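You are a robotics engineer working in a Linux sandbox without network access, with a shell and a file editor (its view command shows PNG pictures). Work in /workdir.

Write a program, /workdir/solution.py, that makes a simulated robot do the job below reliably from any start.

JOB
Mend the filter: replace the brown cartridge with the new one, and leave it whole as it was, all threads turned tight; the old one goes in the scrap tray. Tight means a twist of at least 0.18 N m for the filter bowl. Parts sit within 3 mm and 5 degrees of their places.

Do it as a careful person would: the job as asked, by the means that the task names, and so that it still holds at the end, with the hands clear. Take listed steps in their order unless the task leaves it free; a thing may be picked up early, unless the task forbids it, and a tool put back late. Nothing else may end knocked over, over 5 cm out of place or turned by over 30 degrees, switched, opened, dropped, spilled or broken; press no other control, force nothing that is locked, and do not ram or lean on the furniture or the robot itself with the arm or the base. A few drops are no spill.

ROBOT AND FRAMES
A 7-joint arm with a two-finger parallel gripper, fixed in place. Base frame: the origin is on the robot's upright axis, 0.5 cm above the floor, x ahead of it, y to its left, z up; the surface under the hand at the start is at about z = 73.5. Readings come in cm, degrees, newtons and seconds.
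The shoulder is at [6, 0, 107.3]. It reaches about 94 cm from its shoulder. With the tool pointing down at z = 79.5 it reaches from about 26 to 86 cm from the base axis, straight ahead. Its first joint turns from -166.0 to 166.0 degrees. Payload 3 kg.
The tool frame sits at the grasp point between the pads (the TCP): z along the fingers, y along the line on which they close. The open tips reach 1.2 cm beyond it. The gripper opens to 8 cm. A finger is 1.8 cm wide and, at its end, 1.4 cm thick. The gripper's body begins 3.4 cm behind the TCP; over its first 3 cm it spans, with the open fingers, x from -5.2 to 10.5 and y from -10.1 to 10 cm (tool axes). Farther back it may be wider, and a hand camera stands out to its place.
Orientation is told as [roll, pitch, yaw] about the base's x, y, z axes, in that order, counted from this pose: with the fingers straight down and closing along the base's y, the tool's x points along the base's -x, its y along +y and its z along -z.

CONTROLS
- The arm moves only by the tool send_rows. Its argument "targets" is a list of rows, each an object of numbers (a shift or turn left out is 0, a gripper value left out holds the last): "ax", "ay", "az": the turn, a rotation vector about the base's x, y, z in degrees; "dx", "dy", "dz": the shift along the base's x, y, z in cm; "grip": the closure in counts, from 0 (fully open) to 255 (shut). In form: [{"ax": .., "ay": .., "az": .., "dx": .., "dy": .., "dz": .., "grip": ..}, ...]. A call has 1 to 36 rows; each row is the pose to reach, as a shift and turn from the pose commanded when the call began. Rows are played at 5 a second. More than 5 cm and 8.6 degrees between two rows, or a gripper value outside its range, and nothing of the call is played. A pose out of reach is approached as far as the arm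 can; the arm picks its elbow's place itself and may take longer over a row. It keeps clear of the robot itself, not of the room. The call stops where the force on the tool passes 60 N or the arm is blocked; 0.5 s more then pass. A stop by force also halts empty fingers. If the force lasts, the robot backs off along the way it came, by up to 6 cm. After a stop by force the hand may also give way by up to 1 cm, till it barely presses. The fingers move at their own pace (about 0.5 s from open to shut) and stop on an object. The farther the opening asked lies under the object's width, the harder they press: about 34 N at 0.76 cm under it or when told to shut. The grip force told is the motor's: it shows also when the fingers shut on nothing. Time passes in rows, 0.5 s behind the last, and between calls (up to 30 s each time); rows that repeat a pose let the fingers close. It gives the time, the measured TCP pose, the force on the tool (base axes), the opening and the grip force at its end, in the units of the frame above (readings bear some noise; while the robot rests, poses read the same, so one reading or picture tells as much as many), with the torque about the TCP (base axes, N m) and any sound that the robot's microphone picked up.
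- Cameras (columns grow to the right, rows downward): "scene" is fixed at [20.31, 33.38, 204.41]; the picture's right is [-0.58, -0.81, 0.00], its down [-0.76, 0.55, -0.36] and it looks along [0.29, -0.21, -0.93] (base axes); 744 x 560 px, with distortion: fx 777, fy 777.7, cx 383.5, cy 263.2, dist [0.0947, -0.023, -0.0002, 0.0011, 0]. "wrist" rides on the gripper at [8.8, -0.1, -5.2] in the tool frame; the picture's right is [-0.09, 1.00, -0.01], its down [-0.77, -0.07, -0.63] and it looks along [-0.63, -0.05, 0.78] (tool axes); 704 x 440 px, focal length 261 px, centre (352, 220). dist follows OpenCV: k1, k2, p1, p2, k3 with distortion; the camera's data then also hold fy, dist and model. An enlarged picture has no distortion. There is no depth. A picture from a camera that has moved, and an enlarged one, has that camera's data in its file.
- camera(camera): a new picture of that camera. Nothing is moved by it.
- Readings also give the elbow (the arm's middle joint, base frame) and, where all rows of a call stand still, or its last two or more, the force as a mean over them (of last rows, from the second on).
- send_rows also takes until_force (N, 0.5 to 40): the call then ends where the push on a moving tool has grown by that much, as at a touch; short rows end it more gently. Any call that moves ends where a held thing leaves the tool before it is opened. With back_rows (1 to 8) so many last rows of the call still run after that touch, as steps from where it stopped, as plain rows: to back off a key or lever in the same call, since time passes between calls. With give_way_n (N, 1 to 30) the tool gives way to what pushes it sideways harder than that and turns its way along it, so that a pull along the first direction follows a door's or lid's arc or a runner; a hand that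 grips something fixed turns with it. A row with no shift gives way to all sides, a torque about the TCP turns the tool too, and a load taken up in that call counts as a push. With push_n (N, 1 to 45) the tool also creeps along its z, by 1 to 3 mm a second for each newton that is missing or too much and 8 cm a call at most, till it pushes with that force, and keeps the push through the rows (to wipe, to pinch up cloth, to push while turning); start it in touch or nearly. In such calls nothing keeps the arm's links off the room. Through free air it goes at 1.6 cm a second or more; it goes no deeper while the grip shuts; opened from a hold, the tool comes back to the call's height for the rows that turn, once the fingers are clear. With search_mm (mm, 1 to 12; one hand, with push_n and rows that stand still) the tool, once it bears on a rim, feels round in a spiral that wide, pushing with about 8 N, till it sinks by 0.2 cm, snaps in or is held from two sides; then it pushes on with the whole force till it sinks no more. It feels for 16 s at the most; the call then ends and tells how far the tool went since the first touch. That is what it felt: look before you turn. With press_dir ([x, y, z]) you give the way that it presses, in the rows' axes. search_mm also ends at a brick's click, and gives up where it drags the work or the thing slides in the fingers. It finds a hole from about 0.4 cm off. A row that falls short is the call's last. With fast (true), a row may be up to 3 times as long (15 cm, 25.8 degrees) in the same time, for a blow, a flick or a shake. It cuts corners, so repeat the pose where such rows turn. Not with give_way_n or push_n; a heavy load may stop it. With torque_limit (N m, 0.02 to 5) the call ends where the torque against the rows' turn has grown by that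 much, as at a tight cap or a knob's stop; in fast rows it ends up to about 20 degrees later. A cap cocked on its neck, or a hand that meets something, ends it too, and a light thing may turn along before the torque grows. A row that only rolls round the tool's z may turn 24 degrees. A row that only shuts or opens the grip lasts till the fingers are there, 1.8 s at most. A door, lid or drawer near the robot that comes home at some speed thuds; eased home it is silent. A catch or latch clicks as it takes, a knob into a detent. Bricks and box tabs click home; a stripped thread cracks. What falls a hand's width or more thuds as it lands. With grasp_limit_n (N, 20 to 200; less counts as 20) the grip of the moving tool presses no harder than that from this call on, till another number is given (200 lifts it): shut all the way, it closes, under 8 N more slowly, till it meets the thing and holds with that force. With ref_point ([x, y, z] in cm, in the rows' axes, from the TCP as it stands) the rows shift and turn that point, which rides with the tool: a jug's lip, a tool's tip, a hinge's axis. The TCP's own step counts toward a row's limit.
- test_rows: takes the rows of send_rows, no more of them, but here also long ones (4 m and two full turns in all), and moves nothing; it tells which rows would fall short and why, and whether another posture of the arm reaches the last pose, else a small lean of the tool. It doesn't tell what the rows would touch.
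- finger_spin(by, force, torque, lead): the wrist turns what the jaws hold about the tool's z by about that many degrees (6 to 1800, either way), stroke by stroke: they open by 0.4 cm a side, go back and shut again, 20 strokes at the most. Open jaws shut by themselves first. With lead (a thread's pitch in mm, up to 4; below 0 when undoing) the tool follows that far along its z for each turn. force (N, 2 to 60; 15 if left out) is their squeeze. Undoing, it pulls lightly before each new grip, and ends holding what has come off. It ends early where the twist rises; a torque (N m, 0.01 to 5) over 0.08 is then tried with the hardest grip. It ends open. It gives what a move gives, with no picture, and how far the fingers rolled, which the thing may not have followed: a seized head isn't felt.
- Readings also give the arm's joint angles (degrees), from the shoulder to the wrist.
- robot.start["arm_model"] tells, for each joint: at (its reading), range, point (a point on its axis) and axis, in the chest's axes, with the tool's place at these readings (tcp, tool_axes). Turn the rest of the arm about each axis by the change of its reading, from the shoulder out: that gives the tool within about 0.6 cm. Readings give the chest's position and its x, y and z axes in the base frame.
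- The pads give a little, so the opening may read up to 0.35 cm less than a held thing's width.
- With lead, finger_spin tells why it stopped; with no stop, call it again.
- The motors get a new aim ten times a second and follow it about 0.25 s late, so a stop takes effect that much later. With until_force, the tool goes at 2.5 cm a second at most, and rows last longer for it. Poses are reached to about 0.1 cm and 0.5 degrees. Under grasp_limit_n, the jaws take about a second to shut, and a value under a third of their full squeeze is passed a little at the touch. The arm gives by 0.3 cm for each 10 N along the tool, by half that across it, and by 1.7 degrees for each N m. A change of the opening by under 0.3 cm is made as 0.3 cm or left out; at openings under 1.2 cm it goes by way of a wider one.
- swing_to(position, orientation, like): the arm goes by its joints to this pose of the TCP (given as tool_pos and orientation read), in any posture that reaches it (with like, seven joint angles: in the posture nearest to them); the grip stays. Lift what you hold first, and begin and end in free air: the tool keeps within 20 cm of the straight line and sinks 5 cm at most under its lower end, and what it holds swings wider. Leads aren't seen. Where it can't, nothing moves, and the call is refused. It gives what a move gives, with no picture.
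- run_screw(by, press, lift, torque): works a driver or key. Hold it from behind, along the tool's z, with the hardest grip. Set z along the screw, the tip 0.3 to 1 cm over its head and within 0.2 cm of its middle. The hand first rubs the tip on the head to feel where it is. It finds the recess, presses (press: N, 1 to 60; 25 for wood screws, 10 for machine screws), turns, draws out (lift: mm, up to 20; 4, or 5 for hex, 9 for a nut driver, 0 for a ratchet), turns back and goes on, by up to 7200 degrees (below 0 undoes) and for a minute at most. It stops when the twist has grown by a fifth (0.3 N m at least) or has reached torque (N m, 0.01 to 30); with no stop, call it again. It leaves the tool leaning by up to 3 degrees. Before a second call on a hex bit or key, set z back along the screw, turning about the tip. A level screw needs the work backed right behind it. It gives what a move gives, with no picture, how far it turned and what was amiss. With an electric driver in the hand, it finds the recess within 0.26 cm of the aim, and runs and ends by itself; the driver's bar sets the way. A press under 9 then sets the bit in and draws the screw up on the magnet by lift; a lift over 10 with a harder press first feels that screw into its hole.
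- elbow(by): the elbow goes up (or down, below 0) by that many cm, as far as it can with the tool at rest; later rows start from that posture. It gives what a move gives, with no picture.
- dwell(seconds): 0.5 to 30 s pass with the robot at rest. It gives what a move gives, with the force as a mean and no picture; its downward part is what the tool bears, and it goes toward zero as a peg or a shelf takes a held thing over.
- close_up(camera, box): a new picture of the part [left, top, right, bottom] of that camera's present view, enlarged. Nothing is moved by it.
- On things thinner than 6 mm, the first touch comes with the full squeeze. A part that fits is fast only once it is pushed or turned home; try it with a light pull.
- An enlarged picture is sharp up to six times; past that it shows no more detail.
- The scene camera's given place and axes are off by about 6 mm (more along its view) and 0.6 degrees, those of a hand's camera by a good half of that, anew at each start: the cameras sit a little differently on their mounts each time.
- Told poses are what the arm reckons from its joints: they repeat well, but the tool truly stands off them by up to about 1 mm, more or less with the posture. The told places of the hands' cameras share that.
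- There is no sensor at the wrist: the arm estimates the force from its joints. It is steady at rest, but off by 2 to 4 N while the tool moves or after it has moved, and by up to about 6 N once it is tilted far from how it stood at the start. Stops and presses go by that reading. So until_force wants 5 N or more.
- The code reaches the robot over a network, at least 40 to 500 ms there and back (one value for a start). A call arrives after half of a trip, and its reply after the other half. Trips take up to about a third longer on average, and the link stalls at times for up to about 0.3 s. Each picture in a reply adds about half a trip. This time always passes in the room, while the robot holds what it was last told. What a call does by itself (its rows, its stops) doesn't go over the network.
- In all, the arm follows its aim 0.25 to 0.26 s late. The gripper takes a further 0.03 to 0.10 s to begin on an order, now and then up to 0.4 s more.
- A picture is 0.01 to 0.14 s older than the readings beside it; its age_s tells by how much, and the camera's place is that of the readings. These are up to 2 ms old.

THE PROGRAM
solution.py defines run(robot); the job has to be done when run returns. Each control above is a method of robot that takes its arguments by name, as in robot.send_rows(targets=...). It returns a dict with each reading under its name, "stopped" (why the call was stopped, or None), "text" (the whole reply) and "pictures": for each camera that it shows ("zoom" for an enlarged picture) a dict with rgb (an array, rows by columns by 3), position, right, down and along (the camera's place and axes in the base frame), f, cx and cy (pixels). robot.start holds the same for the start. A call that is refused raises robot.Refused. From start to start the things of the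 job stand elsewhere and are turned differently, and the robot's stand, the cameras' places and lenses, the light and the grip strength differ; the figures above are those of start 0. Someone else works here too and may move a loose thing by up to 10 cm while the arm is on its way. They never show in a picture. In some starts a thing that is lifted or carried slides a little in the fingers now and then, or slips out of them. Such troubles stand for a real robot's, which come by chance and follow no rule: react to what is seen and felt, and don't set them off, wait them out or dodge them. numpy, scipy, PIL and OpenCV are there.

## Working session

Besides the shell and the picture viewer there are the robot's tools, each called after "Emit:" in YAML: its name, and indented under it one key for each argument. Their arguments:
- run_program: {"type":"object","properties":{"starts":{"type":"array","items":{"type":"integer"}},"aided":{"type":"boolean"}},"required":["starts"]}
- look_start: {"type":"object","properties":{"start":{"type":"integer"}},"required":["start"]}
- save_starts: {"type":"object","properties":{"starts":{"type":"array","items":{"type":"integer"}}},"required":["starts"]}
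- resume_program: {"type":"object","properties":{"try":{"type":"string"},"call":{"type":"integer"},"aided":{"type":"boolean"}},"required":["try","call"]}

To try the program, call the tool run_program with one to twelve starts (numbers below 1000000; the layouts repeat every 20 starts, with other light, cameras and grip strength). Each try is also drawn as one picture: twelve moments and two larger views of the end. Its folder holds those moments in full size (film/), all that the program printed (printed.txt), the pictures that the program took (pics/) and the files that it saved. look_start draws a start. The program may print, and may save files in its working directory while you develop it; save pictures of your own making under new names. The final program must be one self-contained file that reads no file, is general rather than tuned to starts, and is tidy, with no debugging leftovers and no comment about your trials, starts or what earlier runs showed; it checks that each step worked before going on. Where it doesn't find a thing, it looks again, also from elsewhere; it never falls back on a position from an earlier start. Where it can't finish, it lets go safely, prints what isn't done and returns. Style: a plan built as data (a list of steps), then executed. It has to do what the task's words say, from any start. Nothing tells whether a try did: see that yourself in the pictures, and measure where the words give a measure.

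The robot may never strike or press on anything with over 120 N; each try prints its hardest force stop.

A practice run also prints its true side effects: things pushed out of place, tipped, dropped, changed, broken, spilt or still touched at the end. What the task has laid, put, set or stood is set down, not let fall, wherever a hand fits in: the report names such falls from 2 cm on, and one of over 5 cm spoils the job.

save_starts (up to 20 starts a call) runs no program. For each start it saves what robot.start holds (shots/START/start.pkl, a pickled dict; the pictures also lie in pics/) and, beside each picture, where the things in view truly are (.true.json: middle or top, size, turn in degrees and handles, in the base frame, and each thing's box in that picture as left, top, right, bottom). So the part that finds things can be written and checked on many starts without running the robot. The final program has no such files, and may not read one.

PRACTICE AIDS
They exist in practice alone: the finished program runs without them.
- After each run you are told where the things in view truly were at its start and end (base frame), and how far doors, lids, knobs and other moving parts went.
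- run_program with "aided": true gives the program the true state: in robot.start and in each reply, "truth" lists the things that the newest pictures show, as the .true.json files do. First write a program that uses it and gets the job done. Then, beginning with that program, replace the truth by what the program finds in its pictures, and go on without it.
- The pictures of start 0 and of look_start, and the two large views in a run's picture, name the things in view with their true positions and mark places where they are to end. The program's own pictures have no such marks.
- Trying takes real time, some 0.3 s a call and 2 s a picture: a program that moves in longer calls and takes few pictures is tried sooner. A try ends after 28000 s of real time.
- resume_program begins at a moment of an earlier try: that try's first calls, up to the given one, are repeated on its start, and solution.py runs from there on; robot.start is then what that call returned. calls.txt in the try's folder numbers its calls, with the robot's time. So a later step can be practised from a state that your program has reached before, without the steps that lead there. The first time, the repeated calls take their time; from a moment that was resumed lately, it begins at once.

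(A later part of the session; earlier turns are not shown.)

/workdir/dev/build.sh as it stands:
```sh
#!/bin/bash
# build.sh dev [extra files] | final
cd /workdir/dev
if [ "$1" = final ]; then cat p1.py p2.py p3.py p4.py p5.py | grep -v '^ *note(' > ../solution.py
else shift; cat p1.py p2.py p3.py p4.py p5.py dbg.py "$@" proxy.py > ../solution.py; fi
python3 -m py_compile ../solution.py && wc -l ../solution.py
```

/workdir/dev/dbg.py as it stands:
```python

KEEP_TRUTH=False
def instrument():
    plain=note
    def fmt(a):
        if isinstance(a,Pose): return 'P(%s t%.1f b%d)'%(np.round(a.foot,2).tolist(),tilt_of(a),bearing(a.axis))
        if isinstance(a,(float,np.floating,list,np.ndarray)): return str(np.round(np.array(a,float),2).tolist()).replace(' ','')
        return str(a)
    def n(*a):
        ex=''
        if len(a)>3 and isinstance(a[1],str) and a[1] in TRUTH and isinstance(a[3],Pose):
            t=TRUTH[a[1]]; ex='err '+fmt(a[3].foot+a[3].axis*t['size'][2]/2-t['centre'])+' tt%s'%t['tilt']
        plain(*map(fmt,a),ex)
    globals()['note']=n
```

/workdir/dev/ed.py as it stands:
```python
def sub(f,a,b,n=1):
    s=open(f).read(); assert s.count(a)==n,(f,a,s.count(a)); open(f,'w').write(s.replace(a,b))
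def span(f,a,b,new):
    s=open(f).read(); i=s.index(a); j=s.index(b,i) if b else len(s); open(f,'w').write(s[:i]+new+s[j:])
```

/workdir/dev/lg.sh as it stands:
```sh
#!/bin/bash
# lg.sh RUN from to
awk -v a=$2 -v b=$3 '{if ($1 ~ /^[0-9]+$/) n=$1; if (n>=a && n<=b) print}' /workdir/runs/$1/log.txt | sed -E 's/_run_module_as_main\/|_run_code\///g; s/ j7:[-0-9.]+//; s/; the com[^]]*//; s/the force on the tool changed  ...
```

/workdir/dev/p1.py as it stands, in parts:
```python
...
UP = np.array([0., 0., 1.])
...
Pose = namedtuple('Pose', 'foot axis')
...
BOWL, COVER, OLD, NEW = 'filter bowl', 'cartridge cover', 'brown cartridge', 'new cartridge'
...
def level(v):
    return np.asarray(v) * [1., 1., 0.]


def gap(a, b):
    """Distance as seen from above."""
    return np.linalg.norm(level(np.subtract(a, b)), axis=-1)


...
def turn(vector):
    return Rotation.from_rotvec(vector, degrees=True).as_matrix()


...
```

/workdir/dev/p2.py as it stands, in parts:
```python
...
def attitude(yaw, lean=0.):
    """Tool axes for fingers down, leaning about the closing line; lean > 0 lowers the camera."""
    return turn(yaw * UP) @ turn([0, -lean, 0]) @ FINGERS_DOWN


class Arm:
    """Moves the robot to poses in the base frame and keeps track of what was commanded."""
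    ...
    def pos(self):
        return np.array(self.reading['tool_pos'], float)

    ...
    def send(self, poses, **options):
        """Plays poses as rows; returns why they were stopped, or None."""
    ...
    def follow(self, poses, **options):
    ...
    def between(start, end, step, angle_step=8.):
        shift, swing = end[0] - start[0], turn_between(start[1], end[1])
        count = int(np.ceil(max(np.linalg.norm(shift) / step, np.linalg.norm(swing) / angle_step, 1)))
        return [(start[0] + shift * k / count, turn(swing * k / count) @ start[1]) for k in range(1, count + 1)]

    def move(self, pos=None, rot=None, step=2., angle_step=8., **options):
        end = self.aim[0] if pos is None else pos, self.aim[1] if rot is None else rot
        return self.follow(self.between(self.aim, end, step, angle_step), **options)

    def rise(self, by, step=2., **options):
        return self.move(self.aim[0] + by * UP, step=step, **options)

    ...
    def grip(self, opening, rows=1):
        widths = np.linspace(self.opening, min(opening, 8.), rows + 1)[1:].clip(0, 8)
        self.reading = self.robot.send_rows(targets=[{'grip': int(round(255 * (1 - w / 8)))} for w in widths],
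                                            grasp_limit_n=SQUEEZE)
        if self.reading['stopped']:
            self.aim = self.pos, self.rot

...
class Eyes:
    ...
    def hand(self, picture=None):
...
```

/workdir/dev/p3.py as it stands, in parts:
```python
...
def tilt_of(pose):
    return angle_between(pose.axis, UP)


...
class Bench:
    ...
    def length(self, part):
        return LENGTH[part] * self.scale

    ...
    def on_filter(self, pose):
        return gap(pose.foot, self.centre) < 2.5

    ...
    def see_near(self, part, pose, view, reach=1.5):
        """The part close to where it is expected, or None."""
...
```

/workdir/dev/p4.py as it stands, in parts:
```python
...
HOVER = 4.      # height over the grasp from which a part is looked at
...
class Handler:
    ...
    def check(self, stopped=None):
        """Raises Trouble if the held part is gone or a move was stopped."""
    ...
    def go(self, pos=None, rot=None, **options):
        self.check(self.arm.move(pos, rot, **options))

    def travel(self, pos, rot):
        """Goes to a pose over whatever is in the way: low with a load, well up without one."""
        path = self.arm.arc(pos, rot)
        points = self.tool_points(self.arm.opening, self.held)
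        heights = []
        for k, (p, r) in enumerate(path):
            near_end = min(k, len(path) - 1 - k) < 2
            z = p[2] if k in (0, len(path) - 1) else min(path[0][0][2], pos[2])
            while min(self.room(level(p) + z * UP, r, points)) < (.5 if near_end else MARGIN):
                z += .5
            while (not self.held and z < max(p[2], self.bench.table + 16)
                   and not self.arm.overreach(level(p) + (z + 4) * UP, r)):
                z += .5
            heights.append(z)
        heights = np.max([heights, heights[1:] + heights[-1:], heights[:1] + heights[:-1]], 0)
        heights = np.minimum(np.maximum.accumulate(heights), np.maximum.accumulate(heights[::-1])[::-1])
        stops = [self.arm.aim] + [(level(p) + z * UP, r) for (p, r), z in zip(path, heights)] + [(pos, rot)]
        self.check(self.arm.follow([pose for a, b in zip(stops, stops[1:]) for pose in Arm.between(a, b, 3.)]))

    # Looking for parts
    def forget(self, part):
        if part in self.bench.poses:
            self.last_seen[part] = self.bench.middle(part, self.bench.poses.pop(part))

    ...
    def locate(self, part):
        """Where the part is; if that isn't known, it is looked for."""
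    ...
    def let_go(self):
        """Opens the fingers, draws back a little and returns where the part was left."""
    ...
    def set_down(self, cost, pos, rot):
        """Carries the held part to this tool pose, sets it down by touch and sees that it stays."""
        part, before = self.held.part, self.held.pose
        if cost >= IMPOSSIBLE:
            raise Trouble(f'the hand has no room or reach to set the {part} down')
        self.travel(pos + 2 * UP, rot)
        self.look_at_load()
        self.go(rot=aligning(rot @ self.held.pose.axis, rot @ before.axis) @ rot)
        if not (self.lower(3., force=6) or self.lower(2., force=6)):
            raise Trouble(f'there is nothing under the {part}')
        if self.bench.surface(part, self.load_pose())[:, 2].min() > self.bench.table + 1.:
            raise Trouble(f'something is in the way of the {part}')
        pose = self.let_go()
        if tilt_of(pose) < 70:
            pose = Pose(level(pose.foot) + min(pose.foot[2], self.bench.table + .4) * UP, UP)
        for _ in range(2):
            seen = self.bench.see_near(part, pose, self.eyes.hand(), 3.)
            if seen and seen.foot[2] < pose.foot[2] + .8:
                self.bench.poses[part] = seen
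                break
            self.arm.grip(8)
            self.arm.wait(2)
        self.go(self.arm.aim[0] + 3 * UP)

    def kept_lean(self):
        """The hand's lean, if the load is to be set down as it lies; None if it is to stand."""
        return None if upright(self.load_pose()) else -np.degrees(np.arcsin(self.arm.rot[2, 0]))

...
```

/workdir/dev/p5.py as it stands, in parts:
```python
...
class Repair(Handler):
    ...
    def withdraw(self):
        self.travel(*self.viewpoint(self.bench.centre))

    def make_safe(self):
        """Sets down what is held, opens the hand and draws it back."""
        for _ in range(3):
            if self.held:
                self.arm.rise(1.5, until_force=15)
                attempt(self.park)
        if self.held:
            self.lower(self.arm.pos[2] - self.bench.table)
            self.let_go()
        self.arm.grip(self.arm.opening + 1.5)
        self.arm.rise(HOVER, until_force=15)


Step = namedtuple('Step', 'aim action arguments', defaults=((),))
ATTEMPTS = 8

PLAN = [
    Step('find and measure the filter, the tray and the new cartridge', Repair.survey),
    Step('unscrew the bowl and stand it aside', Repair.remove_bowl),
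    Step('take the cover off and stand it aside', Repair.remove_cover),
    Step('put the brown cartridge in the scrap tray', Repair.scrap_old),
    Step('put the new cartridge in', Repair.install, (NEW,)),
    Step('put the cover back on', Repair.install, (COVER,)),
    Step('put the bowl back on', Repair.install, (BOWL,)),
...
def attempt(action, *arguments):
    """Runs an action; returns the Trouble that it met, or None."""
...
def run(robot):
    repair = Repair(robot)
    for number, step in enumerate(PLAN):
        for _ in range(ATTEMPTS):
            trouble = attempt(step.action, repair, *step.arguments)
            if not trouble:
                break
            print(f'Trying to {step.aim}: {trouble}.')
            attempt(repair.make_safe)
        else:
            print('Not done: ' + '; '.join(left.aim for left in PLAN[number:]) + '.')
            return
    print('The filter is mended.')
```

```bash
cd /workdir; dev/lg.sh 033_start68 0 40; dev/lg.sh 034_start5 0 40
```

```text
N[78.6,26.2,77.5] t0 y-41 C[66.5,39.4,86.0] t0 y-46 B[61.7,24.3,79.7] t2 y-170 O[66.5,39.4,81.6] t0 y-46 T[49.1,55.9,75.3] t0 y-47 L[93.9,50.9,86.8] t0 y-44
1 rise  n=1 t153.8 [61.61,24.51,85.61] [-0.4,-0.1,23.9] F[-1.6,0.5,4.9] Tz-0.02 w4.2 g0.0 | B[61.7,24.4,79.7] t2 y-170
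2 rise  n=1 t154.9 [61.53,24.47,85.98] [-0.3,0.0,23.9] F[-0.7,0.6,-1.4] Tz-0.04 w4.2 g0.2 | B[61.6,24.3,80.1] t2 y-170
3 rise  n=1 t156.1 [61.56,24.52,85.62] [-0.3,-0.1,23.9] F[-0.5,1.1,2.1] Tz0.02 w4.2 g0.0 | B[61.7,24.3,79.7] t2 y-170
4 rise  n=1 t157.2 [61.58,24.55,85.62] [-0.6,-0.2,23.9] F[-1.9,1.0,9.1] Tz-0.02 w4.2 g0.1 | 
5 rise  n=1 t158.5 [61.54,24.48,86.02] [-0.3,0.0,23.9] F[-0.6,0.7,-1.4] Tz-0.07 w4.2 g0.1 | B[61.6,24.3,80.1] t1 y-170
6 rise  n=1 t159.6 [61.54,24.51,85.63] [-0.4,-0.1,23.9] F[-0.2,0.9,-0.4] Tz0.06 w4.2 g0.1 | B[61.6,24.3,79.7] t1 y-170
7 rise  n=1 t160.8 [61.63,24.55,85.61] [-0.6,-0.2,23.8] F[-2.6,0.3,10.4] Tz-0.03 w4.2 g0.0 | B[61.7,24.3,79.7] t1 y-170
8 rise  n=1 t162.1 [61.49,24.49,85.95] [-0.3,0.0,23.9] F[-0.3,0.1,-1.8] Tz0.05 w4.2 g0.1 | B[61.6,24.2,80.0] t1 y-170
9 rise  n=1 t163.2 [61.53,24.49,85.64] [-0.3,-0.1,23.9] F[-0.5,0.0,-0.4] Tz0.04 w4.2 g0.1 | B[61.6,24.2,79.7] t1 y-170
10 _run_code  n=2 t164.6 [61.53,24.51,85.63] [-0.5,-0.1,33.8] F[-0.2,0.4,-0.4] Tz0.09 w4.2 g0.1 | B[61.7,24.2,79.7] t1 y-160
11 rise  n=1 t165.9 [61.49,24.5,86.05] [-0.4,-0.1,33.7] F[-0.1,0.4,-1.8] Tz0.11 w4.2 g0.0 | B[61.7,24.2,80.1] t1 y-161
12 rise  n=1 t167.1 [61.56,24.51,85.62] [-0.4,-0.1,33.7] F[-0.4,0.4,0.9] Tz0.16 w4.2 g0.0 | B[61.7,24.2,79.6] t1 y-161
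13 grip  grasp=30 n=1 t168.7 [61.52,24.5,85.62] [-0.3,0.0,33.8] F[-0.8,0.3,0.6] Tz0.17 w3.39 g27.5 | B[61.3,24.4,79.6] t0 y-160
14 grip  grasp=30 n=1 t170.0 [61.55,24.49,85.64] [-0.2,0.1,33.8] F[-0.6,-0.2,2.8] Tz0.16 w4.2 g0.1 | B[61.2,24.6,79.7] t2 y-160
15 rise  n=1 t171.3 [61.57,24.43,86.03] [-0.3,0.0,33.7] F[-0.6,-0.5,-1.5] Tz0.12 w4.2 g0.0 | B[61.3,24.6,80.1] t1 y-161
16 rise  n=1 t172.4 [61.58,24.45,85.63] [-0.2,0.0,33.8] F[-0.9,-0.4,0.7] Tz0.11 w4.2 g0.1 | B[61.3,24.6,79.7] t1 y-161
N[78.7,23.2,77.1] t0 y-103 C[60.6,36.7,85.3] t0 y-41 B[60.7,19.0,79.2] t1 y8 O[60.6,36.7,81.1] t0 y-41 T[40.0,53.1,75.2] t0 y-27 L[83.1,56.4,85.8] t0 y-50
1 rise  n=1 t130.3 [60.68,19.27,84.92] [-0.1,-0.1,19.1] F[1.1,0.3,2.7] Tz0.2 w4.09 g0.1 | B[60.7,19.1,79.2] t1 y8
2 rise  n=1 t131.2 [60.62,19.21,85.33] [0.0,0.0,19.1] F[2.3,0.2,-2.4] Tz0.21 w4.09 g0.1 | B[60.7,19.0,79.6] t1 y8
3 rise  n=1 t132.0 [60.61,19.22,84.93] [0.0,0.0,19.1] F[1.9,-0.6,-0.6] Tz0.01 w4.09 g0.0 | B[60.7,19.0,79.2] t1 y8
4 rise  n=1 t132.8 [60.71,19.23,84.97] [-0.2,-0.2,19.1] F[0.2,-1.1,7.6] Tz-0.18 w4.09 g0.1 | 
5 rise  n=1 t133.6 [60.67,19.23,85.35] [0.0,-0.1,19.1] F[1.8,-0.7,-1.5] Tz0.1 w4.09 g0.0 | B[60.8,19.0,79.6] t1 y8
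6 rise  n=1 t134.4 [60.67,19.21,84.94] [0.0,0.0,19.1] F[0.6,0.2,-0.9] Tz0.14 w4.09 g0.0 | B[60.7,19.0,79.2] t1 y8
7 rise  n=1 t135.5 [60.67,19.23,84.46] [0.0,0.0,19.1] F[-0.2,0.8,-0.6] Tz0.38 w4.09 g0.0 | B[60.7,19.0,79.2] t0 y8
8 rise  n=1 t136.2 [60.66,19.23,85.35] [0.0,-0.1,19.1] F[1.7,1.2,-1.3] Tz0.13 w4.09 g0.1 | 
9 rise  n=1 t137.0 [60.67,19.22,84.93] [0.0,-0.1,19.1] F[2.0,1.3,-0.4] Tz0.23 w4.09 g0.1 | 
10 _run_code  n=2 t138.0 [60.63,19.23,84.86] [0.0,0.0,29.3] F[1.2,2.4,0.5] Tz0.17 w4.09 g0.0 | 
11 rise  n=1 t138.8 [60.66,19.19,85.39] [0.0,0.0,29.2] F[2.1,2.1,-0.7] Tz0.27 w4.09 g0.1 | 
12 rise  n=1 t139.6 [60.62,19.21,84.87] [0.0,0.0,29.2] F[1.9,3.1,-1.1] Tz0.05 w4.09 g0.1 | 
13 grip  grasp=30 n=1 t140.8 [60.61,19.2,84.86] [0.0,0.0,29.2] F[1.8,3.2,-0.9] Tz0.06 w3.28 g26.9 | B[60.6,19.3,79.2] t0 y9
14 grip  grasp=30 n=1 t141.8 [60.61,19.2,84.89] [-0.1,0.0,29.2] F[1.9,3.3,0.2] Tz-0.01 w4.18 g0.2 | B[60.7,19.1,79.3] t3 y10
15 rise  n=1 t142.5 [60.61,19.22,85.36] [0.0,0.0,29.2] F[2.6,3.2,-2.7] Tz0.07 w4.18 g0.0 | B[60.6,19.2,79.8] t4 y10
16 rise  n=1 t143.3 [60.61,19.23,84.92] [0.0,0.0,29.2] F[3.1,3.4,-0.8] Tz0.11 w4.18 g0.1 | B[60.6,19.2,79.4] t4 y10
```

```bash
cd /workdir/dev; cat > x1.py <<'EOF'

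KEEP_TRUTH=True
def run(robot):
    arm=Arm(robot); z=arm.pos[2]; W=arm.opening; R=arm.aim[1]; P=arm.pos.copy()
    def bowl():
        robot.camera(camera='wrist'); t=TRUTH[BOWL]; return np.array(t['centre']),t['yaw'],t['tilt']
    def clings():
        a=bowl(); arm.rise(.6); b=bowl(); arm.rise(-.6); return b[0][2]-a[0][2]>.2
    rel0=bowl()[1]-arm.reading['orientation'][2]
    def regrip(rel=0,limit=30):
        c,y,_=bowl(); arm.move(level(c)+z*UP,attitude(y-rel0-rel))
        arm.reading=robot.send_rows(targets=[{'grip':255}],grasp_limit_n=limit)
        arm.rise(.3); arm.move(P+.3*UP,R); arm.rise(-.3)
        arm.reading=robot.send_rows(targets=[{'grip':int(255*(1-w/8))} for w in (W-.4,W)])
    def wiggle():
        arm.grip(W+2); arm.grip(W)
    def press():
        arm.rise(-.8,step=.2); print('   F',arm.push); arm.move(level(arm.aim[0])+z*UP)
    def twist():
        arm.rise(-.35); arm.move(rot=turn(20*UP)@arm.aim[1]); arm.move(level(arm.aim[0])+z*UP)
    def pitch():
        r=arm.aim[1]; arm.rise(-.2); arm.move(rot=turn(8*r[:,1])@r); arm.move(level(arm.aim[0])+z*UP,r)
    print('start',clings())
    for f in (wiggle,press,twist,pitch):
        f(); print(f.__name__,'after',clings(),bowl())
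        regrip(); print(' regrip',clings())
    for rel in (5,10,15,20,25):
        regrip(rel); print('rel',rel,clings(),bowl()[1]-arm.reading['orientation'][2])
    regrip(0,20); print('20 N',clings())
EOF
./build.sh dev x1.py
```

```text
1654 ../solution.py
```

Emit:
resume_program:
  try: "031_start68"
  call: 69
  aided: true

```text
start 68: the program ran to its end; ended at 320 s after 150 calls; force stops 0; side effects: fl bowl is still touched; picture: runs/035_start68/film.png
truly, at the start (base frame, cm): new cartridge middle [78.6, 26.2, 77.5], turned -41.0 degrees; cartridge cover middle [66.5, 39.4, 86.0], turned -46.0 degrees; filter bowl middle [66.5, 39.4, 83.8], turned -46.0 degrees; brown cartridge middle [66.5, 39.4, 81.6], turned -46.0 degrees; scrap tray top [49.1, 55.9, 74.0], turned -47.0 degrees
truly, at the end (base frame, cm): new cartridge middle [78.6, 26.2, 77.5], turned -41.0 degrees; cartridge cover middle [66.5, 39.4, 86.0], turned -46.0 degrees; filter bowl middle [61.6, 24.8, 79.7], turned -144.0 degrees; brown cartridge middle [66.5, 39.4, 81.6], turned -46.0 degrees; scrap tray top [49.1, 55.9, 74.0], turned -47.0 degrees; scrap tray middle [49.1, 55.9, 75.3], turned -47.0 degrees; leaflet middle [93.9, 50.9, 86.8], turned -44.0 degrees
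start True
wiggle after True (array([61.7, 24.2, 79.6]), -171.0, 1)
 regrip False
   F 7.4
press after False (array([61.6, 24.1, 79.6]), -170.0, 0)
 regrip False
twist after False (array([61.6, 24.5, 79.6]), -170.0, 0)
 regrip False
pitch after False (array([61.6, 24.6, 79.6]), -171.0, 0)
 regrip True
rel 5 True -194.5
rel 10 True -194.5
rel 15 False -194.6
rel 20 False -172.5
rel 25 True -168.8
20 N True
```

Emit:
resume_program:
  try: "017_start5"
  call: 76
  aided: true

```text
start 5: the program ran to its end; ended at 232 s after 150 calls; force stops 0; side effects: fl bowl is still touched; picture: runs/036_start5/film.png
truly, at the start (base frame, cm): new cartridge middle [78.7, 23.2, 77.1], turned -103.0 degrees; cartridge cover middle [60.6, 36.7, 85.3], turned -41.0 degrees; filter bowl middle [60.6, 36.7, 83.2], turned -41.0 degrees; brown cartridge middle [60.6, 36.7, 81.1], turned -41.0 degrees; scrap tray top [40.0, 53.1, 73.8], turned -27.0 degrees
truly, at the end (base frame, cm): new cartridge middle [78.7, 23.2, 77.1], turned -103.0 degrees; cartridge cover middle [60.6, 36.7, 85.3], turned -41.0 degrees; filter bowl middle [60.7, 19.0, 79.3], turned 29.0 degrees; brown cartridge middle [60.6, 36.7, 81.1], turned -41.0 degrees; scrap tray top [40.0, 53.1, 73.8], turned -27.0 degrees; scrap tray middle [40.0, 53.1, 75.2], turned -27.0 degrees; leaflet middle [83.1, 56.4, 85.8], turned -50.0 degrees
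start True
wiggle after True (array([60.8, 18.9, 79.2]), 7.0, 0)
 regrip False
   F 3.7
press after False (array([60.7, 19.3, 79.2]), 8.0, 0)
 regrip False
twist after False (array([60.6, 19.2, 79.2]), 8.0, 0)
 regrip True
pitch after False (array([60.8, 19.1, 79.2]), 7.0, 0)
 regrip True
rel 5 True -13.2
rel 10 True -14.3
rel 15 False -15.0
rel 20 True 8.899999999999999
rel 25 True 9.0
20 N True
```

```bash
cd /workdir/dev; python3 - <<'EOF'
s=open('x1.py').read()
i=s.index("    print('start'")
s=s[:i]+'''    def roll():
        r=arm.aim[1]; arm.rise(-.2); arm.move(rot=turn(8*r[:,0])@r); arm.move(rot=turn(-8*r[:,0])@r); arm.move(level(arm.aim[0])+z*UP,r)
    def fast():
        arm.grip(8); arm.grip(W)
    def shake():
        p,r=arm.aim; arm.send([(p,turn(a*UP)@r) for a in (22,0,-22,0,22,0)])
    def presstwist():
        p,r=arm.aim; arm.send([(p-.4*UP,turn(a*UP)@r) for a in (0,0,8,16,8,0,-8,-16,-8,0)]); print('   F',arm.push,end=''); arm.move(p)
    for f in (press,twist,pitch,roll,fast,shake,presstwist)*3:
        k=0
        while not clings() and k<8:
            regrip(0 if k<4 else k-3); k+=1
        if k==8: print('no cling'); continue
        a=bowl(); f(); b=bowl(); print(f.__name__,k,'still',clings(),np.round(b[0]-a[0],1),b[2])
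'''
open('x1.py','w').write(s)
EOF
./build.sh dev x1.py
```

```text
1661 ../solution.py
```

Emit:
resume_program:
  try: "031_start68"
  call: 69
  aided: true

```text
start 68: the program ran to its end; ended at 904 s after 693 calls; force stops 0; side effects: the hand isn't clear of fl bowl; picture: runs/037_start68/film.png
truly, at the start (base frame, cm): new cartridge middle [78.6, 26.2, 77.5], turned -41.0 degrees; cartridge cover middle [66.5, 39.4, 86.0], turned -46.0 degrees; filter bowl middle [66.5, 39.4, 83.8], turned -46.0 degrees; brown cartridge middle [66.5, 39.4, 81.6], turned -46.0 degrees; scrap tray top [49.1, 55.9, 74.0], turned -47.0 degrees
truly, at the end (base frame, cm): new cartridge middle [78.6, 26.2, 77.5], turned -41.0 degrees; cartridge cover middle [66.5, 39.4, 86.0], turned -46.0 degrees; filter bowl middle [61.6, 24.2, 79.6], turned -160.0 degrees; brown cartridge middle [66.5, 39.4, 81.6], turned -46.0 degrees; scrap tray top [49.1, 55.9, 74.0], turned -47.0 degrees; scrap tray middle [49.1, 55.9, 75.3], turned -47.0 degrees; leaflet middle [93.9, 50.9, 86.8], turned -44.0 degrees
   F 16.1
press 0 still True [-0.1  0.   0. ] 2
twist 0 still False [0.1 0.2 0. ] 0
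pitch 3 still False [ 0.  -0.3 -0.1] 0
roll 1 still False [ 0.2 -0.2 -0.1] 0
fast 1 still False [-0.1  0.1 -0.1] 0
shake 2 still True [0.1 0.  0. ] 2
   F 0.9presstwist 0 still False [ 0.1 -0.1 -0.1] 0
   F 9.5
press 1 still False [ 0.  -0.1 -0.1] 0
twist 2 still True [-0.1  0.1 -0.1] 2
pitch 0 still False [ 0.2 -0.1 -0.1] 0
roll 3 still False [ 0.   0.1 -0.1] 0
fast 2 still False [-0.2  0.1 -0.1] 0
shake 3 still False [ 0.  -0.1  0. ] 0
   F 0.1presstwist 1 still False [-0.1  0.1 -0.1] 0
   F 16.8
press 2 still True [0. 0. 0.] 3
twist 0 still False [ 0.1  0.  -0.1] 0
no cling
roll 7 still False [ 0.2 -0.3 -0.1] 0
fast 2 still False [ 0.  -0.1 -0.1] 0
shake 1 still False [-0.2  0.   0. ] 0
   F 0.7presstwist 1 still False [-0.1 -0.1 -0.1] 0
```

Emit:
resume_program:
  try: "017_start5"
  call: 76
  aided: true

```text
start 5: the program ran to its end; ended at 695 s after 860 calls; force stops 1, the hardest at 60 N; side effects: the hand isn't clear of fl bowl; picture: runs/038_start5/film.png
truly, at the start (base frame, cm): new cartridge middle [78.7, 23.2, 77.1], turned -103.0 degrees; cartridge cover middle [60.6, 36.7, 85.3], turned -41.0 degrees; filter bowl middle [60.6, 36.7, 83.2], turned -41.0 degrees; brown cartridge middle [60.6, 36.7, 81.1], turned -41.0 degrees; scrap tray top [40.0, 53.1, 73.8], turned -27.0 degrees
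truly, at the end (base frame, cm): new cartridge middle [78.7, 23.2, 77.1], turned -103.0 degrees; cartridge cover middle [60.6, 36.7, 85.3], turned -41.0 degrees; filter bowl middle [60.7, 19.5, 79.2], turned 20.0 degrees; brown cartridge middle [60.6, 36.7, 81.1], turned -41.0 degrees; scrap tray top [40.0, 53.1, 73.8], turned -27.0 degrees; scrap tray middle [40.0, 53.1, 75.2], turned -27.0 degrees; leaflet middle [83.1, 56.4, 85.8], turned -50.0 degrees
   F 7.3
press 0 still False [0.  0.1 0. ] 0
twist 2 still False [ 0.1  0.2 -0.1] 0
pitch 2 still False [ 0.4 -0.2 -0.1] 0
roll 3 still False [ 0.1 -0.2 -0.2] 0
fast 2 still False [0. 0. 0.] 0
shake 2 still False [0. 0. 0.] 0
   F -2.8presstwist 4 still False [0.  0.1 0. ] 0
   F 7.3
press 1 still False [ 0.  -0.1  0. ] 0
twist 1 still False [0.2 0.1 0. ] 0
pitch 2 still False [ 0.  -0.3 -0.1] 0
roll 6 still False [ 0.1 -0.1 -0.1] 0
fast 4 still False [0. 0. 0.] 0
shake 2 still True [-0.1  0.2 -0.1] 1
   F -0.9presstwist 0 still False [ 0.  -0.1  0. ] 0
   F 14.5
press 5 still True [0. 0. 0.] 3
twist 0 still False [ 0.   0.3 -0.1] 0
pitch 3 still False [-0.1  0.2  0. ] 0
roll 1 still False [ 0.2 -0.2 -0.1] 0
fast 6 still False [-0.3  0.   0. ] 0
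no cling
   F -0.9presstwist 1 still False [ 0.1  0.  -0.1] 0
```

```bash
cd /workdir/dev && cat > /tmp/e.py <<'EOF'
from ed import *
sub('p4.py','''        self.check(self.arm.follow([pose for a, b in zip(stops, stops[1:]) for pose in Arm.between(a, b, 3.)]))
''','''        poses = stops[:1] + [pose for a, b in zip(stops, stops[1:]) for pose in Arm.between(a, b, 3.)]
        lowest = np.array([p[2] + (points @ r[2]).min() for p, r in poses]) - self.bench.table
        sinking = (np.diff([p[2] for p, _ in poses]) < -.3) & (lowest[1:] < self.bench.length(BOWL) + .5)
        free = 1 + np.argmax(np.r_[sinking, True])
        self.check(self.arm.follow(poses[1:free]))
        self.check(self.arm.follow(poses[free:], until_force=15))
''')
sub('p4.py','''        """Goes to a pose over whatever is in the way: low with a load, well up without one."""
''','''        """Goes to a pose over whatever is in the way: low with a load, well up without one.

        On the way down among the things it stops at a touch.
        """
''')
span('p4.py','''        pose = self.let_go()
        if tilt_of(pose) < 70:''','''    def kept_lean''','''        rest, pose = self.arm.pos, self.let_go()
        stood = tilt_of(pose) < 5
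        if tilt_of(pose) < 70:
            pose = Pose(level(pose.foot) + min(pose.foot[2], self.bench.table + .4) * UP, UP)
        for _ in range(3):
            seen = self.bench.see_near(part, pose, self.eyes.hand(), 3.)
            if not stood or seen and gap(seen.foot, pose.foot) < .8:
                break
            self.shake_off(rest)
        self.go(self.arm.aim[0] + 3 * UP)
        self.bench.poses[part] = seen or self.locate(part)

    def shake_off(self, rest):
        """Frees a part that clings to one pad: bears on it lightly and turns the open hand to and fro."""
        pos, rot = self.arm.aim
        self.arm.move(rest, step=.4, until_force=8)
        low = self.arm.pos - .4 * UP
        self.arm.send([(low, turn(angle * UP) @ rot) for angle in (0, 0, 8, 16, 8, 0, -8, -16, -8, 0)])
        self.go(pos, rot)

''')
sub('p5.py','''        self.arm.rise(HOVER, until_force=15)
''','''        self.arm.rise(HOVER, until_force=15)

    def take_stock(self):
        """Looks anew for each loose part that is not seen where it was."""
        bench = self.bench
        if bench.poses:
            self.withdraw()
            view = self.eyes.hand()
            for part, pose in list(bench.poses.items()):
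                if not bench.on_filter(pose) and not bench.see_near(part, pose, view, .6):
                    self.forget(part)
                    self.locate(part)
''')
sub('p5.py','''            attempt(repair.make_safe)
''','''            attempt(repair.make_safe)
            attempt(repair.take_stock)
''')
EOF
PYTHONPATH=. python3 /tmp/e.py && ./build.sh dev; ./lg.sh 031_start75 125 215 | cut -c1-200 | grep -v "hand wrist\|let_go"
```

```text
1653 ../solution.py
# near C 0.83 P([73.24, 11.56, 73.27] t0.0 b0) err [-0.16,0.06,0.02] tt0
127 remove_cover/park/set_down  n=2 t263.0 [73.36,11.55,80.54] [0.1,-0.4,-5.2] F[-0.1,0.8,1.2] Tz-0.11 w4.8 g0.0 | 
# pick O 0.0 P([70.79, 34.05, 77.39] t0.0 b0) err [-0.01,-0.05,0.09] tt0
128 pick_up/grasp/grip  grasp=30 n=1 t264.4 [73.38,11.56,80.55] [0.1,-0.4,-5.2] F[-0.3,0.7,1.5] Tz-0.12 w7.31 g0.0 | 
129 pick_up/grasp/travel  n=14 t268.2 [70.75,34.15,87.53] [0.0,0.3,27.7] F[-0.3,0.7,1.5] Tz0.0 w7.31 g0.0 | 
# on filter O 0.69 P([70.71, 34.06, 77.39] t0.0 b0) err [-0.09,-0.04,0.09] tt0
131 scrap_old/pick_up/grasp  n=1 t269.9 [70.75,34.12,87.53] [0.0,0.3,27.6] F[-0.2,0.6,1.7] Tz0.0 w7.31 g0.2 | 
132 scrap_old/pick_up/grasp  until=8 n=4 t272.3 [70.73,34.09,83.52] [0.0,0.2,27.6] F[-0.7,-0.8,3.3] Tz0.04 w7.31 g0.0 | 
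# on filter O 0.71 P([70.74, 34.09, 78.49] t0.0 b0) err [-0.06,-0.01,1.19] tt0
134 pick_up/grasp/grip  grasp=30 n=1 t275.3 [70.72,34.07,83.51] [0.0,0.3,27.6] F[-0.7,-0.8,3.2] Tz0.04 w3.85 g27.6 | 
135 scrap_old/lift_off/rise  until=20 grasp=30 n=4 t277.7 [70.67,34.1,87.35] [0.0,0.2,27.6] F[-0.8,0.1,2.2] Tz-0.12 w3.85 g27.3 | O[70.8,34.1,85.0] t0 y-49
# load O 0.74 P([70.77, 34.09, 81.14] t0.1 b-152) err [-0.03,-0.01,-0.06] tt0
137 scrap_old/travel  n=13 t281.7 [53.08,51.11,85.06] [0.3,0.5,47.1] F[1.2,-0.7,1.2] Tz0.0 w3.85 g27.1 | O[53.1,51.1,82.7] t0 y-29
139 scrap_old/set_down/travel  n=4 t283.9 [53.1,51.19,81.91] [0.1,0.4,47.1] F[-1.1,2.7,1.3] Tz0.09 w3.85 g27.0 | O[53.2,51.2,79.5] t0 y-29
# load O 0.81 P([53.1, 51.27, 75.68] t0.8 b-104) err [-0.11,0.02,-0.02] tt0
141 scrap_old/set_down  n=1 t285.5 [53.09,51.18,81.91] [0.1,0.5,47.1] F[-1.1,2.6,1.2] Tz0.09 w3.85 g26.9 | 
142 scrap_old/set_down/lower  until=6 n=17 t289.2 [53.1,51.22,79.87] [0.1,0.5,47.1] F[0.1,0.2,2.9] Tz0.04 w3.83 g27.1 ['stopped in row 14: touch; the co'] | O[53.2,51.2,77.5] t0 y-29 T[53.2,51.1,75.1]
# near O 0.72 P([53.07, 51.19, 73.7] t0.0 b0) err [-0.13,-0.01,0.0] tt0
149 scrap_old/set_down  n=2 t297.4 [53.07,51.22,84.53] [0.1,0.4,47.1] F[-0.2,2.5,1.4] Tz-0.02 w7.35 g0.1 | 
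# pick N 2.48 P([75.84, 41.41, 73.4] t0.0 b0) err [-0.26,0.11,0.1] tt0
150 pick_up/grasp/grip  grasp=30 n=1 t298.6 [53.08,51.22,84.52] [0.1,0.5,47.1] F[-0.8,2.2,1.7] Tz-0.03 w7.35 g0.0 | 
151 pick_up/grasp/travel  n=15 t302.6 [75.82,41.38,83.54] [-0.1,-8.1,20.5] F[0.3,0.3,3.6] Tz0.08 w7.35 g0.1 | N[75.8,46.6,77.1] t0 y136
# near N 0.29 P([77.96, 43.43, 73.31] t0.0 b0) err [2.16,-3.17,0.01] tt0
153 make_safe/grip  grasp=30 n=1 t304.4 [75.82,41.38,83.55] [-0.1,-8.1,20.5] F[0.4,0.4,3.7] Tz0.09 w8.0 g0.1 | 
154 make_safe/rise  until=15 n=2 t306.8 [75.83,41.37,87.52] [-0.1,-8.1,20.5] F[-0.1,1.4,2.0] Tz-0.03 w8.0 g0.1 | 
155 locate/lookouts/travel  n=13 t310.2 [53.94,32.54,103.34] [-0.1,0.1,34.2] F[0.2,0.6,1.4] Tz-0.01 w8.0 g0.1 | 
157 locate/lookouts/travel  n=5 t312.5 [57.62,26.44,103.43] [0.0,0.1,27.2] F[-1.0,2.1,3.7] Tz-0.08 w8.0 g0.0 | 
# anywhere N [0.04,0.64,0.57] P([75.56, 46.66, 73.5] t0.0 b0) err [-0.24,0.06,0.2] tt0
# pick N 1.77 P([75.56, 46.66, 73.5] t0.0 b0) err [-0.24,0.06,0.2] tt0
159 pick_up/grasp/grip  grasp=30 n=1 t319.2 [57.62,26.44,103.42] [0.0,0.1,27.3] F[-0.9,2.1,3.5] Tz-0.05 w7.5 g0.1 | 
160 pick_up/grasp/travel  n=16 t323.2 [75.56,46.65,83.66] [-0.1,-15.8,23.9] F[-0.3,1.1,4.6] Tz-0.08 w7.2 g0.0 | 
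# near N 0.82 P([75.59, 46.61, 73.34] t0.0 b0) err [-0.21,0.01,0.04] tt0
162 install/pick_up/grasp  n=1 t324.9 [75.56,46.53,83.5] [-0.1,-15.8,23.9] F[0.3,0.1,3.7] Tz0.01 w7.2 g0.0 | 
163 install/pick_up/grasp  until=8 n=4 t327.3 [75.58,46.53,79.42] [-0.1,-15.8,23.9] F[-0.5,-0.3,4.1] Tz0.23 w7.2 g0.1 | 
# near N 0.81 P([75.75, 46.66, 73.3] t0.0 b0) err [-0.05,0.06,0.0] tt0
165 pick_up/grasp/grip  grasp=30 n=1 t330.2 [75.58,46.53,79.45] [-0.1,-15.8,23.9] F[-0.4,0.0,4.1] Tz0.2 w3.93 g26.9 | 
166 fit_load/lift_off/rise  until=20 grasp=30 n=2 t331.6 [75.57,46.54,80.96] [-0.1,-15.8,23.9] F[-0.1,-0.2,1.4] Tz-0.01 w3.93 g27.7 | N[75.8,46.6,78.6] t0 y136
# load N 0.93 P([75.78, 46.63, 74.82] t0.1 b113) err [-0.02,0.03,0.02] tt0
168 install/fit_load/travel  n=9 t334.9 [70.73,33.98,87.29] [0.0,-15.7,12.9] F[-1.7,0.9,3.3] Tz0.09 w3.93 g26.9 | N[71.0,34.0,84.9] t0 y125
# load N 0.76 P([70.65, 33.99, 81.07] t9.0 b15) err [0.22,0.15,-0.08] tt0
170 install/fit_load  n=2 t336.9 [69.93,33.76,87.39] [0.5,-24.5,12.8] F[0.5,2.0,3.4] Tz0.01 w3.93 g27.2 | N[70.5,33.9,85.0] t9 y125
171 fit_load/lower_onto_seat/lower  until=7 n=20 t339.7 [69.9,33.7,85.11] [0.4,-24.8,12.8] F[0.8,-0.3,3.9] Tz0.1 w3.93 g27.3 ['stopped in row 10: touch; the co'] | N[70.5,33.8,82.8] t8 y124
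# load N 0.79 P([70.71, 33.99, 78.93] t0.1 b153) err [0.2,0.2,-0.07] tt8
173 install/fit_load  n=2 t341.7 [69.93,33.86,87.47] [0.5,-24.9,12.8] F[0.0,0.7,4.8] Tz0.08 w3.93 g26.5 | N[70.5,34.0,85.1] t8 y124
# load N 0.69 P([70.78, 34.13, 81.26] t0.2 b-163) err [0.27,0.13,-0.04] tt8
175 install/fit_load  n=1 t343.4 [69.94,33.84,87.42] [0.4,-24.9,12.3] F[0.0,0.0,4.1] Tz0.1 w3.93 g27.4 | 
176 fit_load/lower_onto_seat/lower  until=7 n=20 t346.4 [69.92,33.83,85.08] [0.4,-24.9,12.3] F[0.6,1.3,3.4] Tz-0.05 w3.91 g27.2 ['stopped in row 11: touch; the co'] | N[70.5,33.9,82.7] t7 y124
# load N 0.79 P([70.71, 34.08, 78.92] t0.2 b170) err [0.19,0.19,-0.08] tt7
178 install/fit_load  n=2 t348.3 [70.02,33.82,87.5] [0.5,-24.5,12.2] F[0.4,0.6,3.3] Tz-0.01 w3.91 g27.0 | N[70.5,33.9,85.2] t7 y124
# load N 0.75 P([70.79, 34.09, 81.31] t0.2 b8) err [0.3,0.19,0.01] tt7
180 install/fit_load  n=1 t349.9 [69.92,33.79,87.48] [0.5,-24.6,12.2] F[0.4,0.9,2.2] Tz0.01 w3.91 g26.5 | N[70.4,33.9,85.1] t7 y124
181 fit_load/lower_onto_seat/lower  until=7 n=21 t354.3 [69.97,33.78,83.9] [0.5,-24.6,12.2] F[1.2,-0.2,5.8] Tz0.23 w3.91 g26.9 ['stopped in row 18: touch; the co'] | N[70.5,33.9,81.5] t7 y124
182 fit_load/lower_onto_seat/press_home  n=1 t355.3 [69.97,33.78,83.9] [0.5,-24.7,12.3] F[3.2,0.3,6.8] Tz0.23 w3.91 g27.1 | 
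# press 1.0 0.32 
183 fit_load/lower_onto_seat/press_home  n=1 t356.3 [69.96,33.78,83.89] [0.5,-24.7,12.3] F[2.4,-0.3,10.1] Tz0.23 w3.91 g26.3 | 
# press 4.3 0.31 
184 fit_load/lower_onto_seat/press_home  n=1 t357.4 [69.97,33.79,83.88] [0.5,-24.7,12.3] F[1.6,-1.0,13.2] Tz0.26 w3.91 g26.7 | 
# press 7.4 0.3 
185 fit_load/lower_onto_seat/press_home  n=1 t358.4 [69.98,33.79,83.87] [0.5,-24.6,12.3] F[1.3,-1.1,14.8] Tz0.26 w3.91 g26.8 | 
# press 9.0 0.29 
186 fit_load/lower_onto_seat/press_home  n=1 t359.4 [69.99,33.79,83.85] [0.5,-24.6,12.3] F[0.2,-1.7,18.0] Tz0.25 w3.91 g26.9 | 
# press 12.2 0.27 
187 fit_load/lower_onto_seat/press_home  n=1 t360.4 [70.01,33.81,83.82] [0.5,-24.7,12.3] F[-0.2,-2.2,19.5] Tz0.25 w3.91 g26.9 | 
# press 13.7 0.24 
188 fit_load/lower_onto_seat/press_home  n=1 t361.4 [70.05,33.82,83.77] [0.5,-24.8,12.3] F[-1.2,-3.1,22.7] Tz0.23 w3.91 g26.7 | N[70.5,33.9,81.4] t6 y123
# press 16.9 0.2 
189 fit_load/lower_onto_seat/press_home  n=1 t362.4 [70.05,33.82,83.71] [0.5,-24.9,12.3] F[1.3,-2.5,23.7] Tz0.25 w3.91 g26.6 | 
# press 17.9 0.14 
195 install/fit_load  n=2 t370.1 [69.88,33.77,87.68] [0.5,-24.3,12.3] F[-0.4,0.7,3.9] Tz-0.04 w7.41 g0.0 | 
# on filter N 0.56 P([70.81, 34.03, 78.38] t0.0 b0) err [0.01,0.03,1.08] tt0
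197 make_safe/grip  grasp=30 n=1 t371.7 [69.88,33.78,87.77] [0.5,-24.3,12.3] F[-0.4,0.9,4.6] Tz-0.08 w8.0 g0.0 | 
198 make_safe/rise  until=15 n=2 t374.1 [69.86,33.74,91.76] [0.5,-24.3,12.3] F[-0.7,2.6,2.8] Tz-0.11 w8.0 g0.1 | 
# pick N 0.0 P([70.81, 34.03, 78.38] t0.0 b0) err [0.01,0.03,1.08] tt0
199 pick_up/grasp/grip  grasp=30 n=1 t375.4 [69.86,33.74,91.73] [0.5,-24.3,12.3] F[-0.8,2.5,2.7] Tz-0.13 w7.5 g0.1 | 
200 pick_up/grasp/travel  n=8 t377.8 [70.69,34.02,88.55] [0.3,0.3,28.1] F[0.8,-0.3,3.2] Tz0.12 w7.2 g0.1 | 
# on filter N 0.73 P([70.67, 34.0, 77.44] t0.0 b0) err [-0.13,-0.0,0.14] tt0
202 install/pick_up/grasp  n=1 t379.5 [70.61,33.99,87.58] [0.3,0.2,28.1] F[-0.3,2.0,3.8] Tz0.09 w7.2 g0.0 | 
203 install/pick_up/grasp  until=8 n=4 t381.9 [70.63,34.02,83.56] [0.3,0.2,28.1] F[-1.2,-0.8,3.9] Tz0.13 w7.2 g0.1 | 
# on filter N 0.66 P([70.67, 33.97, 79.1] t0.0 b0) err [-0.13,-0.03,1.8] tt0
205 pick_up/grasp/grip  grasp=30 n=1 t384.9 [70.63,34.0,83.57] [0.3,0.2,28.1] F[-0.6,-0.6,4.1] Tz0.11 w3.94 g27.2 | 
206 fit_load/lift_off/rise  until=20 grasp=30 n=4 t387.3 [70.57,34.01,87.37] [0.3,0.2,28.1] F[-1.0,2.7,3.3] Tz-0.06 w3.94 g27.7 | N[70.8,34.0,84.9] t0 y125
# load N 0.63 P([70.64, 34.04, 81.23] t0.3 b-61) err [-0.15,0.02,0.13] tt0
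208 install/fit_load/travel  n=3 t389.4 [70.71,34.02,87.34] [0.3,0.2,28.1] F[-1.9,1.6,2.7] Tz-0.01 w3.94 g27.3 | N[70.9,34.0,84.9] t0 y125
# load N 0.64 P([70.72, 34.07, 81.22] t0.3 b-61) err [-0.17,0.05,0.12] tt0
210 install/fit_load  n=1 t391.0 [70.7,34.02,87.35] [0.3,0.2,28.1] F[-1.9,1.5,2.6] Tz-0.02 w3.94 g26.9 | 
211 fit_load/lower_onto_seat/lower  until=7 n=20 t395.7 [70.72,34.04,83.56] [0.3,0.2,28.1] F[0.2,-0.5,2.8] Tz0.05 w3.94 g27.3 ['stopped in row 19: touch; the co'] | N[70.9,34.0,81.1] t0 y125
212 fit_load/lower_onto_seat/press_home  n=1 t396.7 [70.73,34.04,83.56] [0.3,0.2,28.1] F[-1.0,-1.3,6.3] Tz0.08 w3.94 g27.2 | 
# press 3.5 0.06 
213 fit_load/lower_onto_seat/press_home  n=1 t397.7 [70.71,34.03,83.56] [0.3,0.1,28.1] F[0.6,-0.9,7.9] Tz0.02 w3.94 g27.9 | 
# press 5.1 0.06 
214 fit_load/lower_onto_seat/press_home  n=1 t398.7 [70.73,34.03,83.56] [0.4,0.1,28.1] F[-1.9,-2.5,12.3] Tz0.02 w3.94 g27.3 | 
# press 9.5 0.06 
215 fit_load/lower_onto_seat/press_home  n=1 t399.7 [70.73,34.04,83.56] [0.4,0.1,28.1] F[-3.6,-3.0,15.3] Tz-0.01 w3.94 g27.1 | 
# press 12.5 0.06 
```

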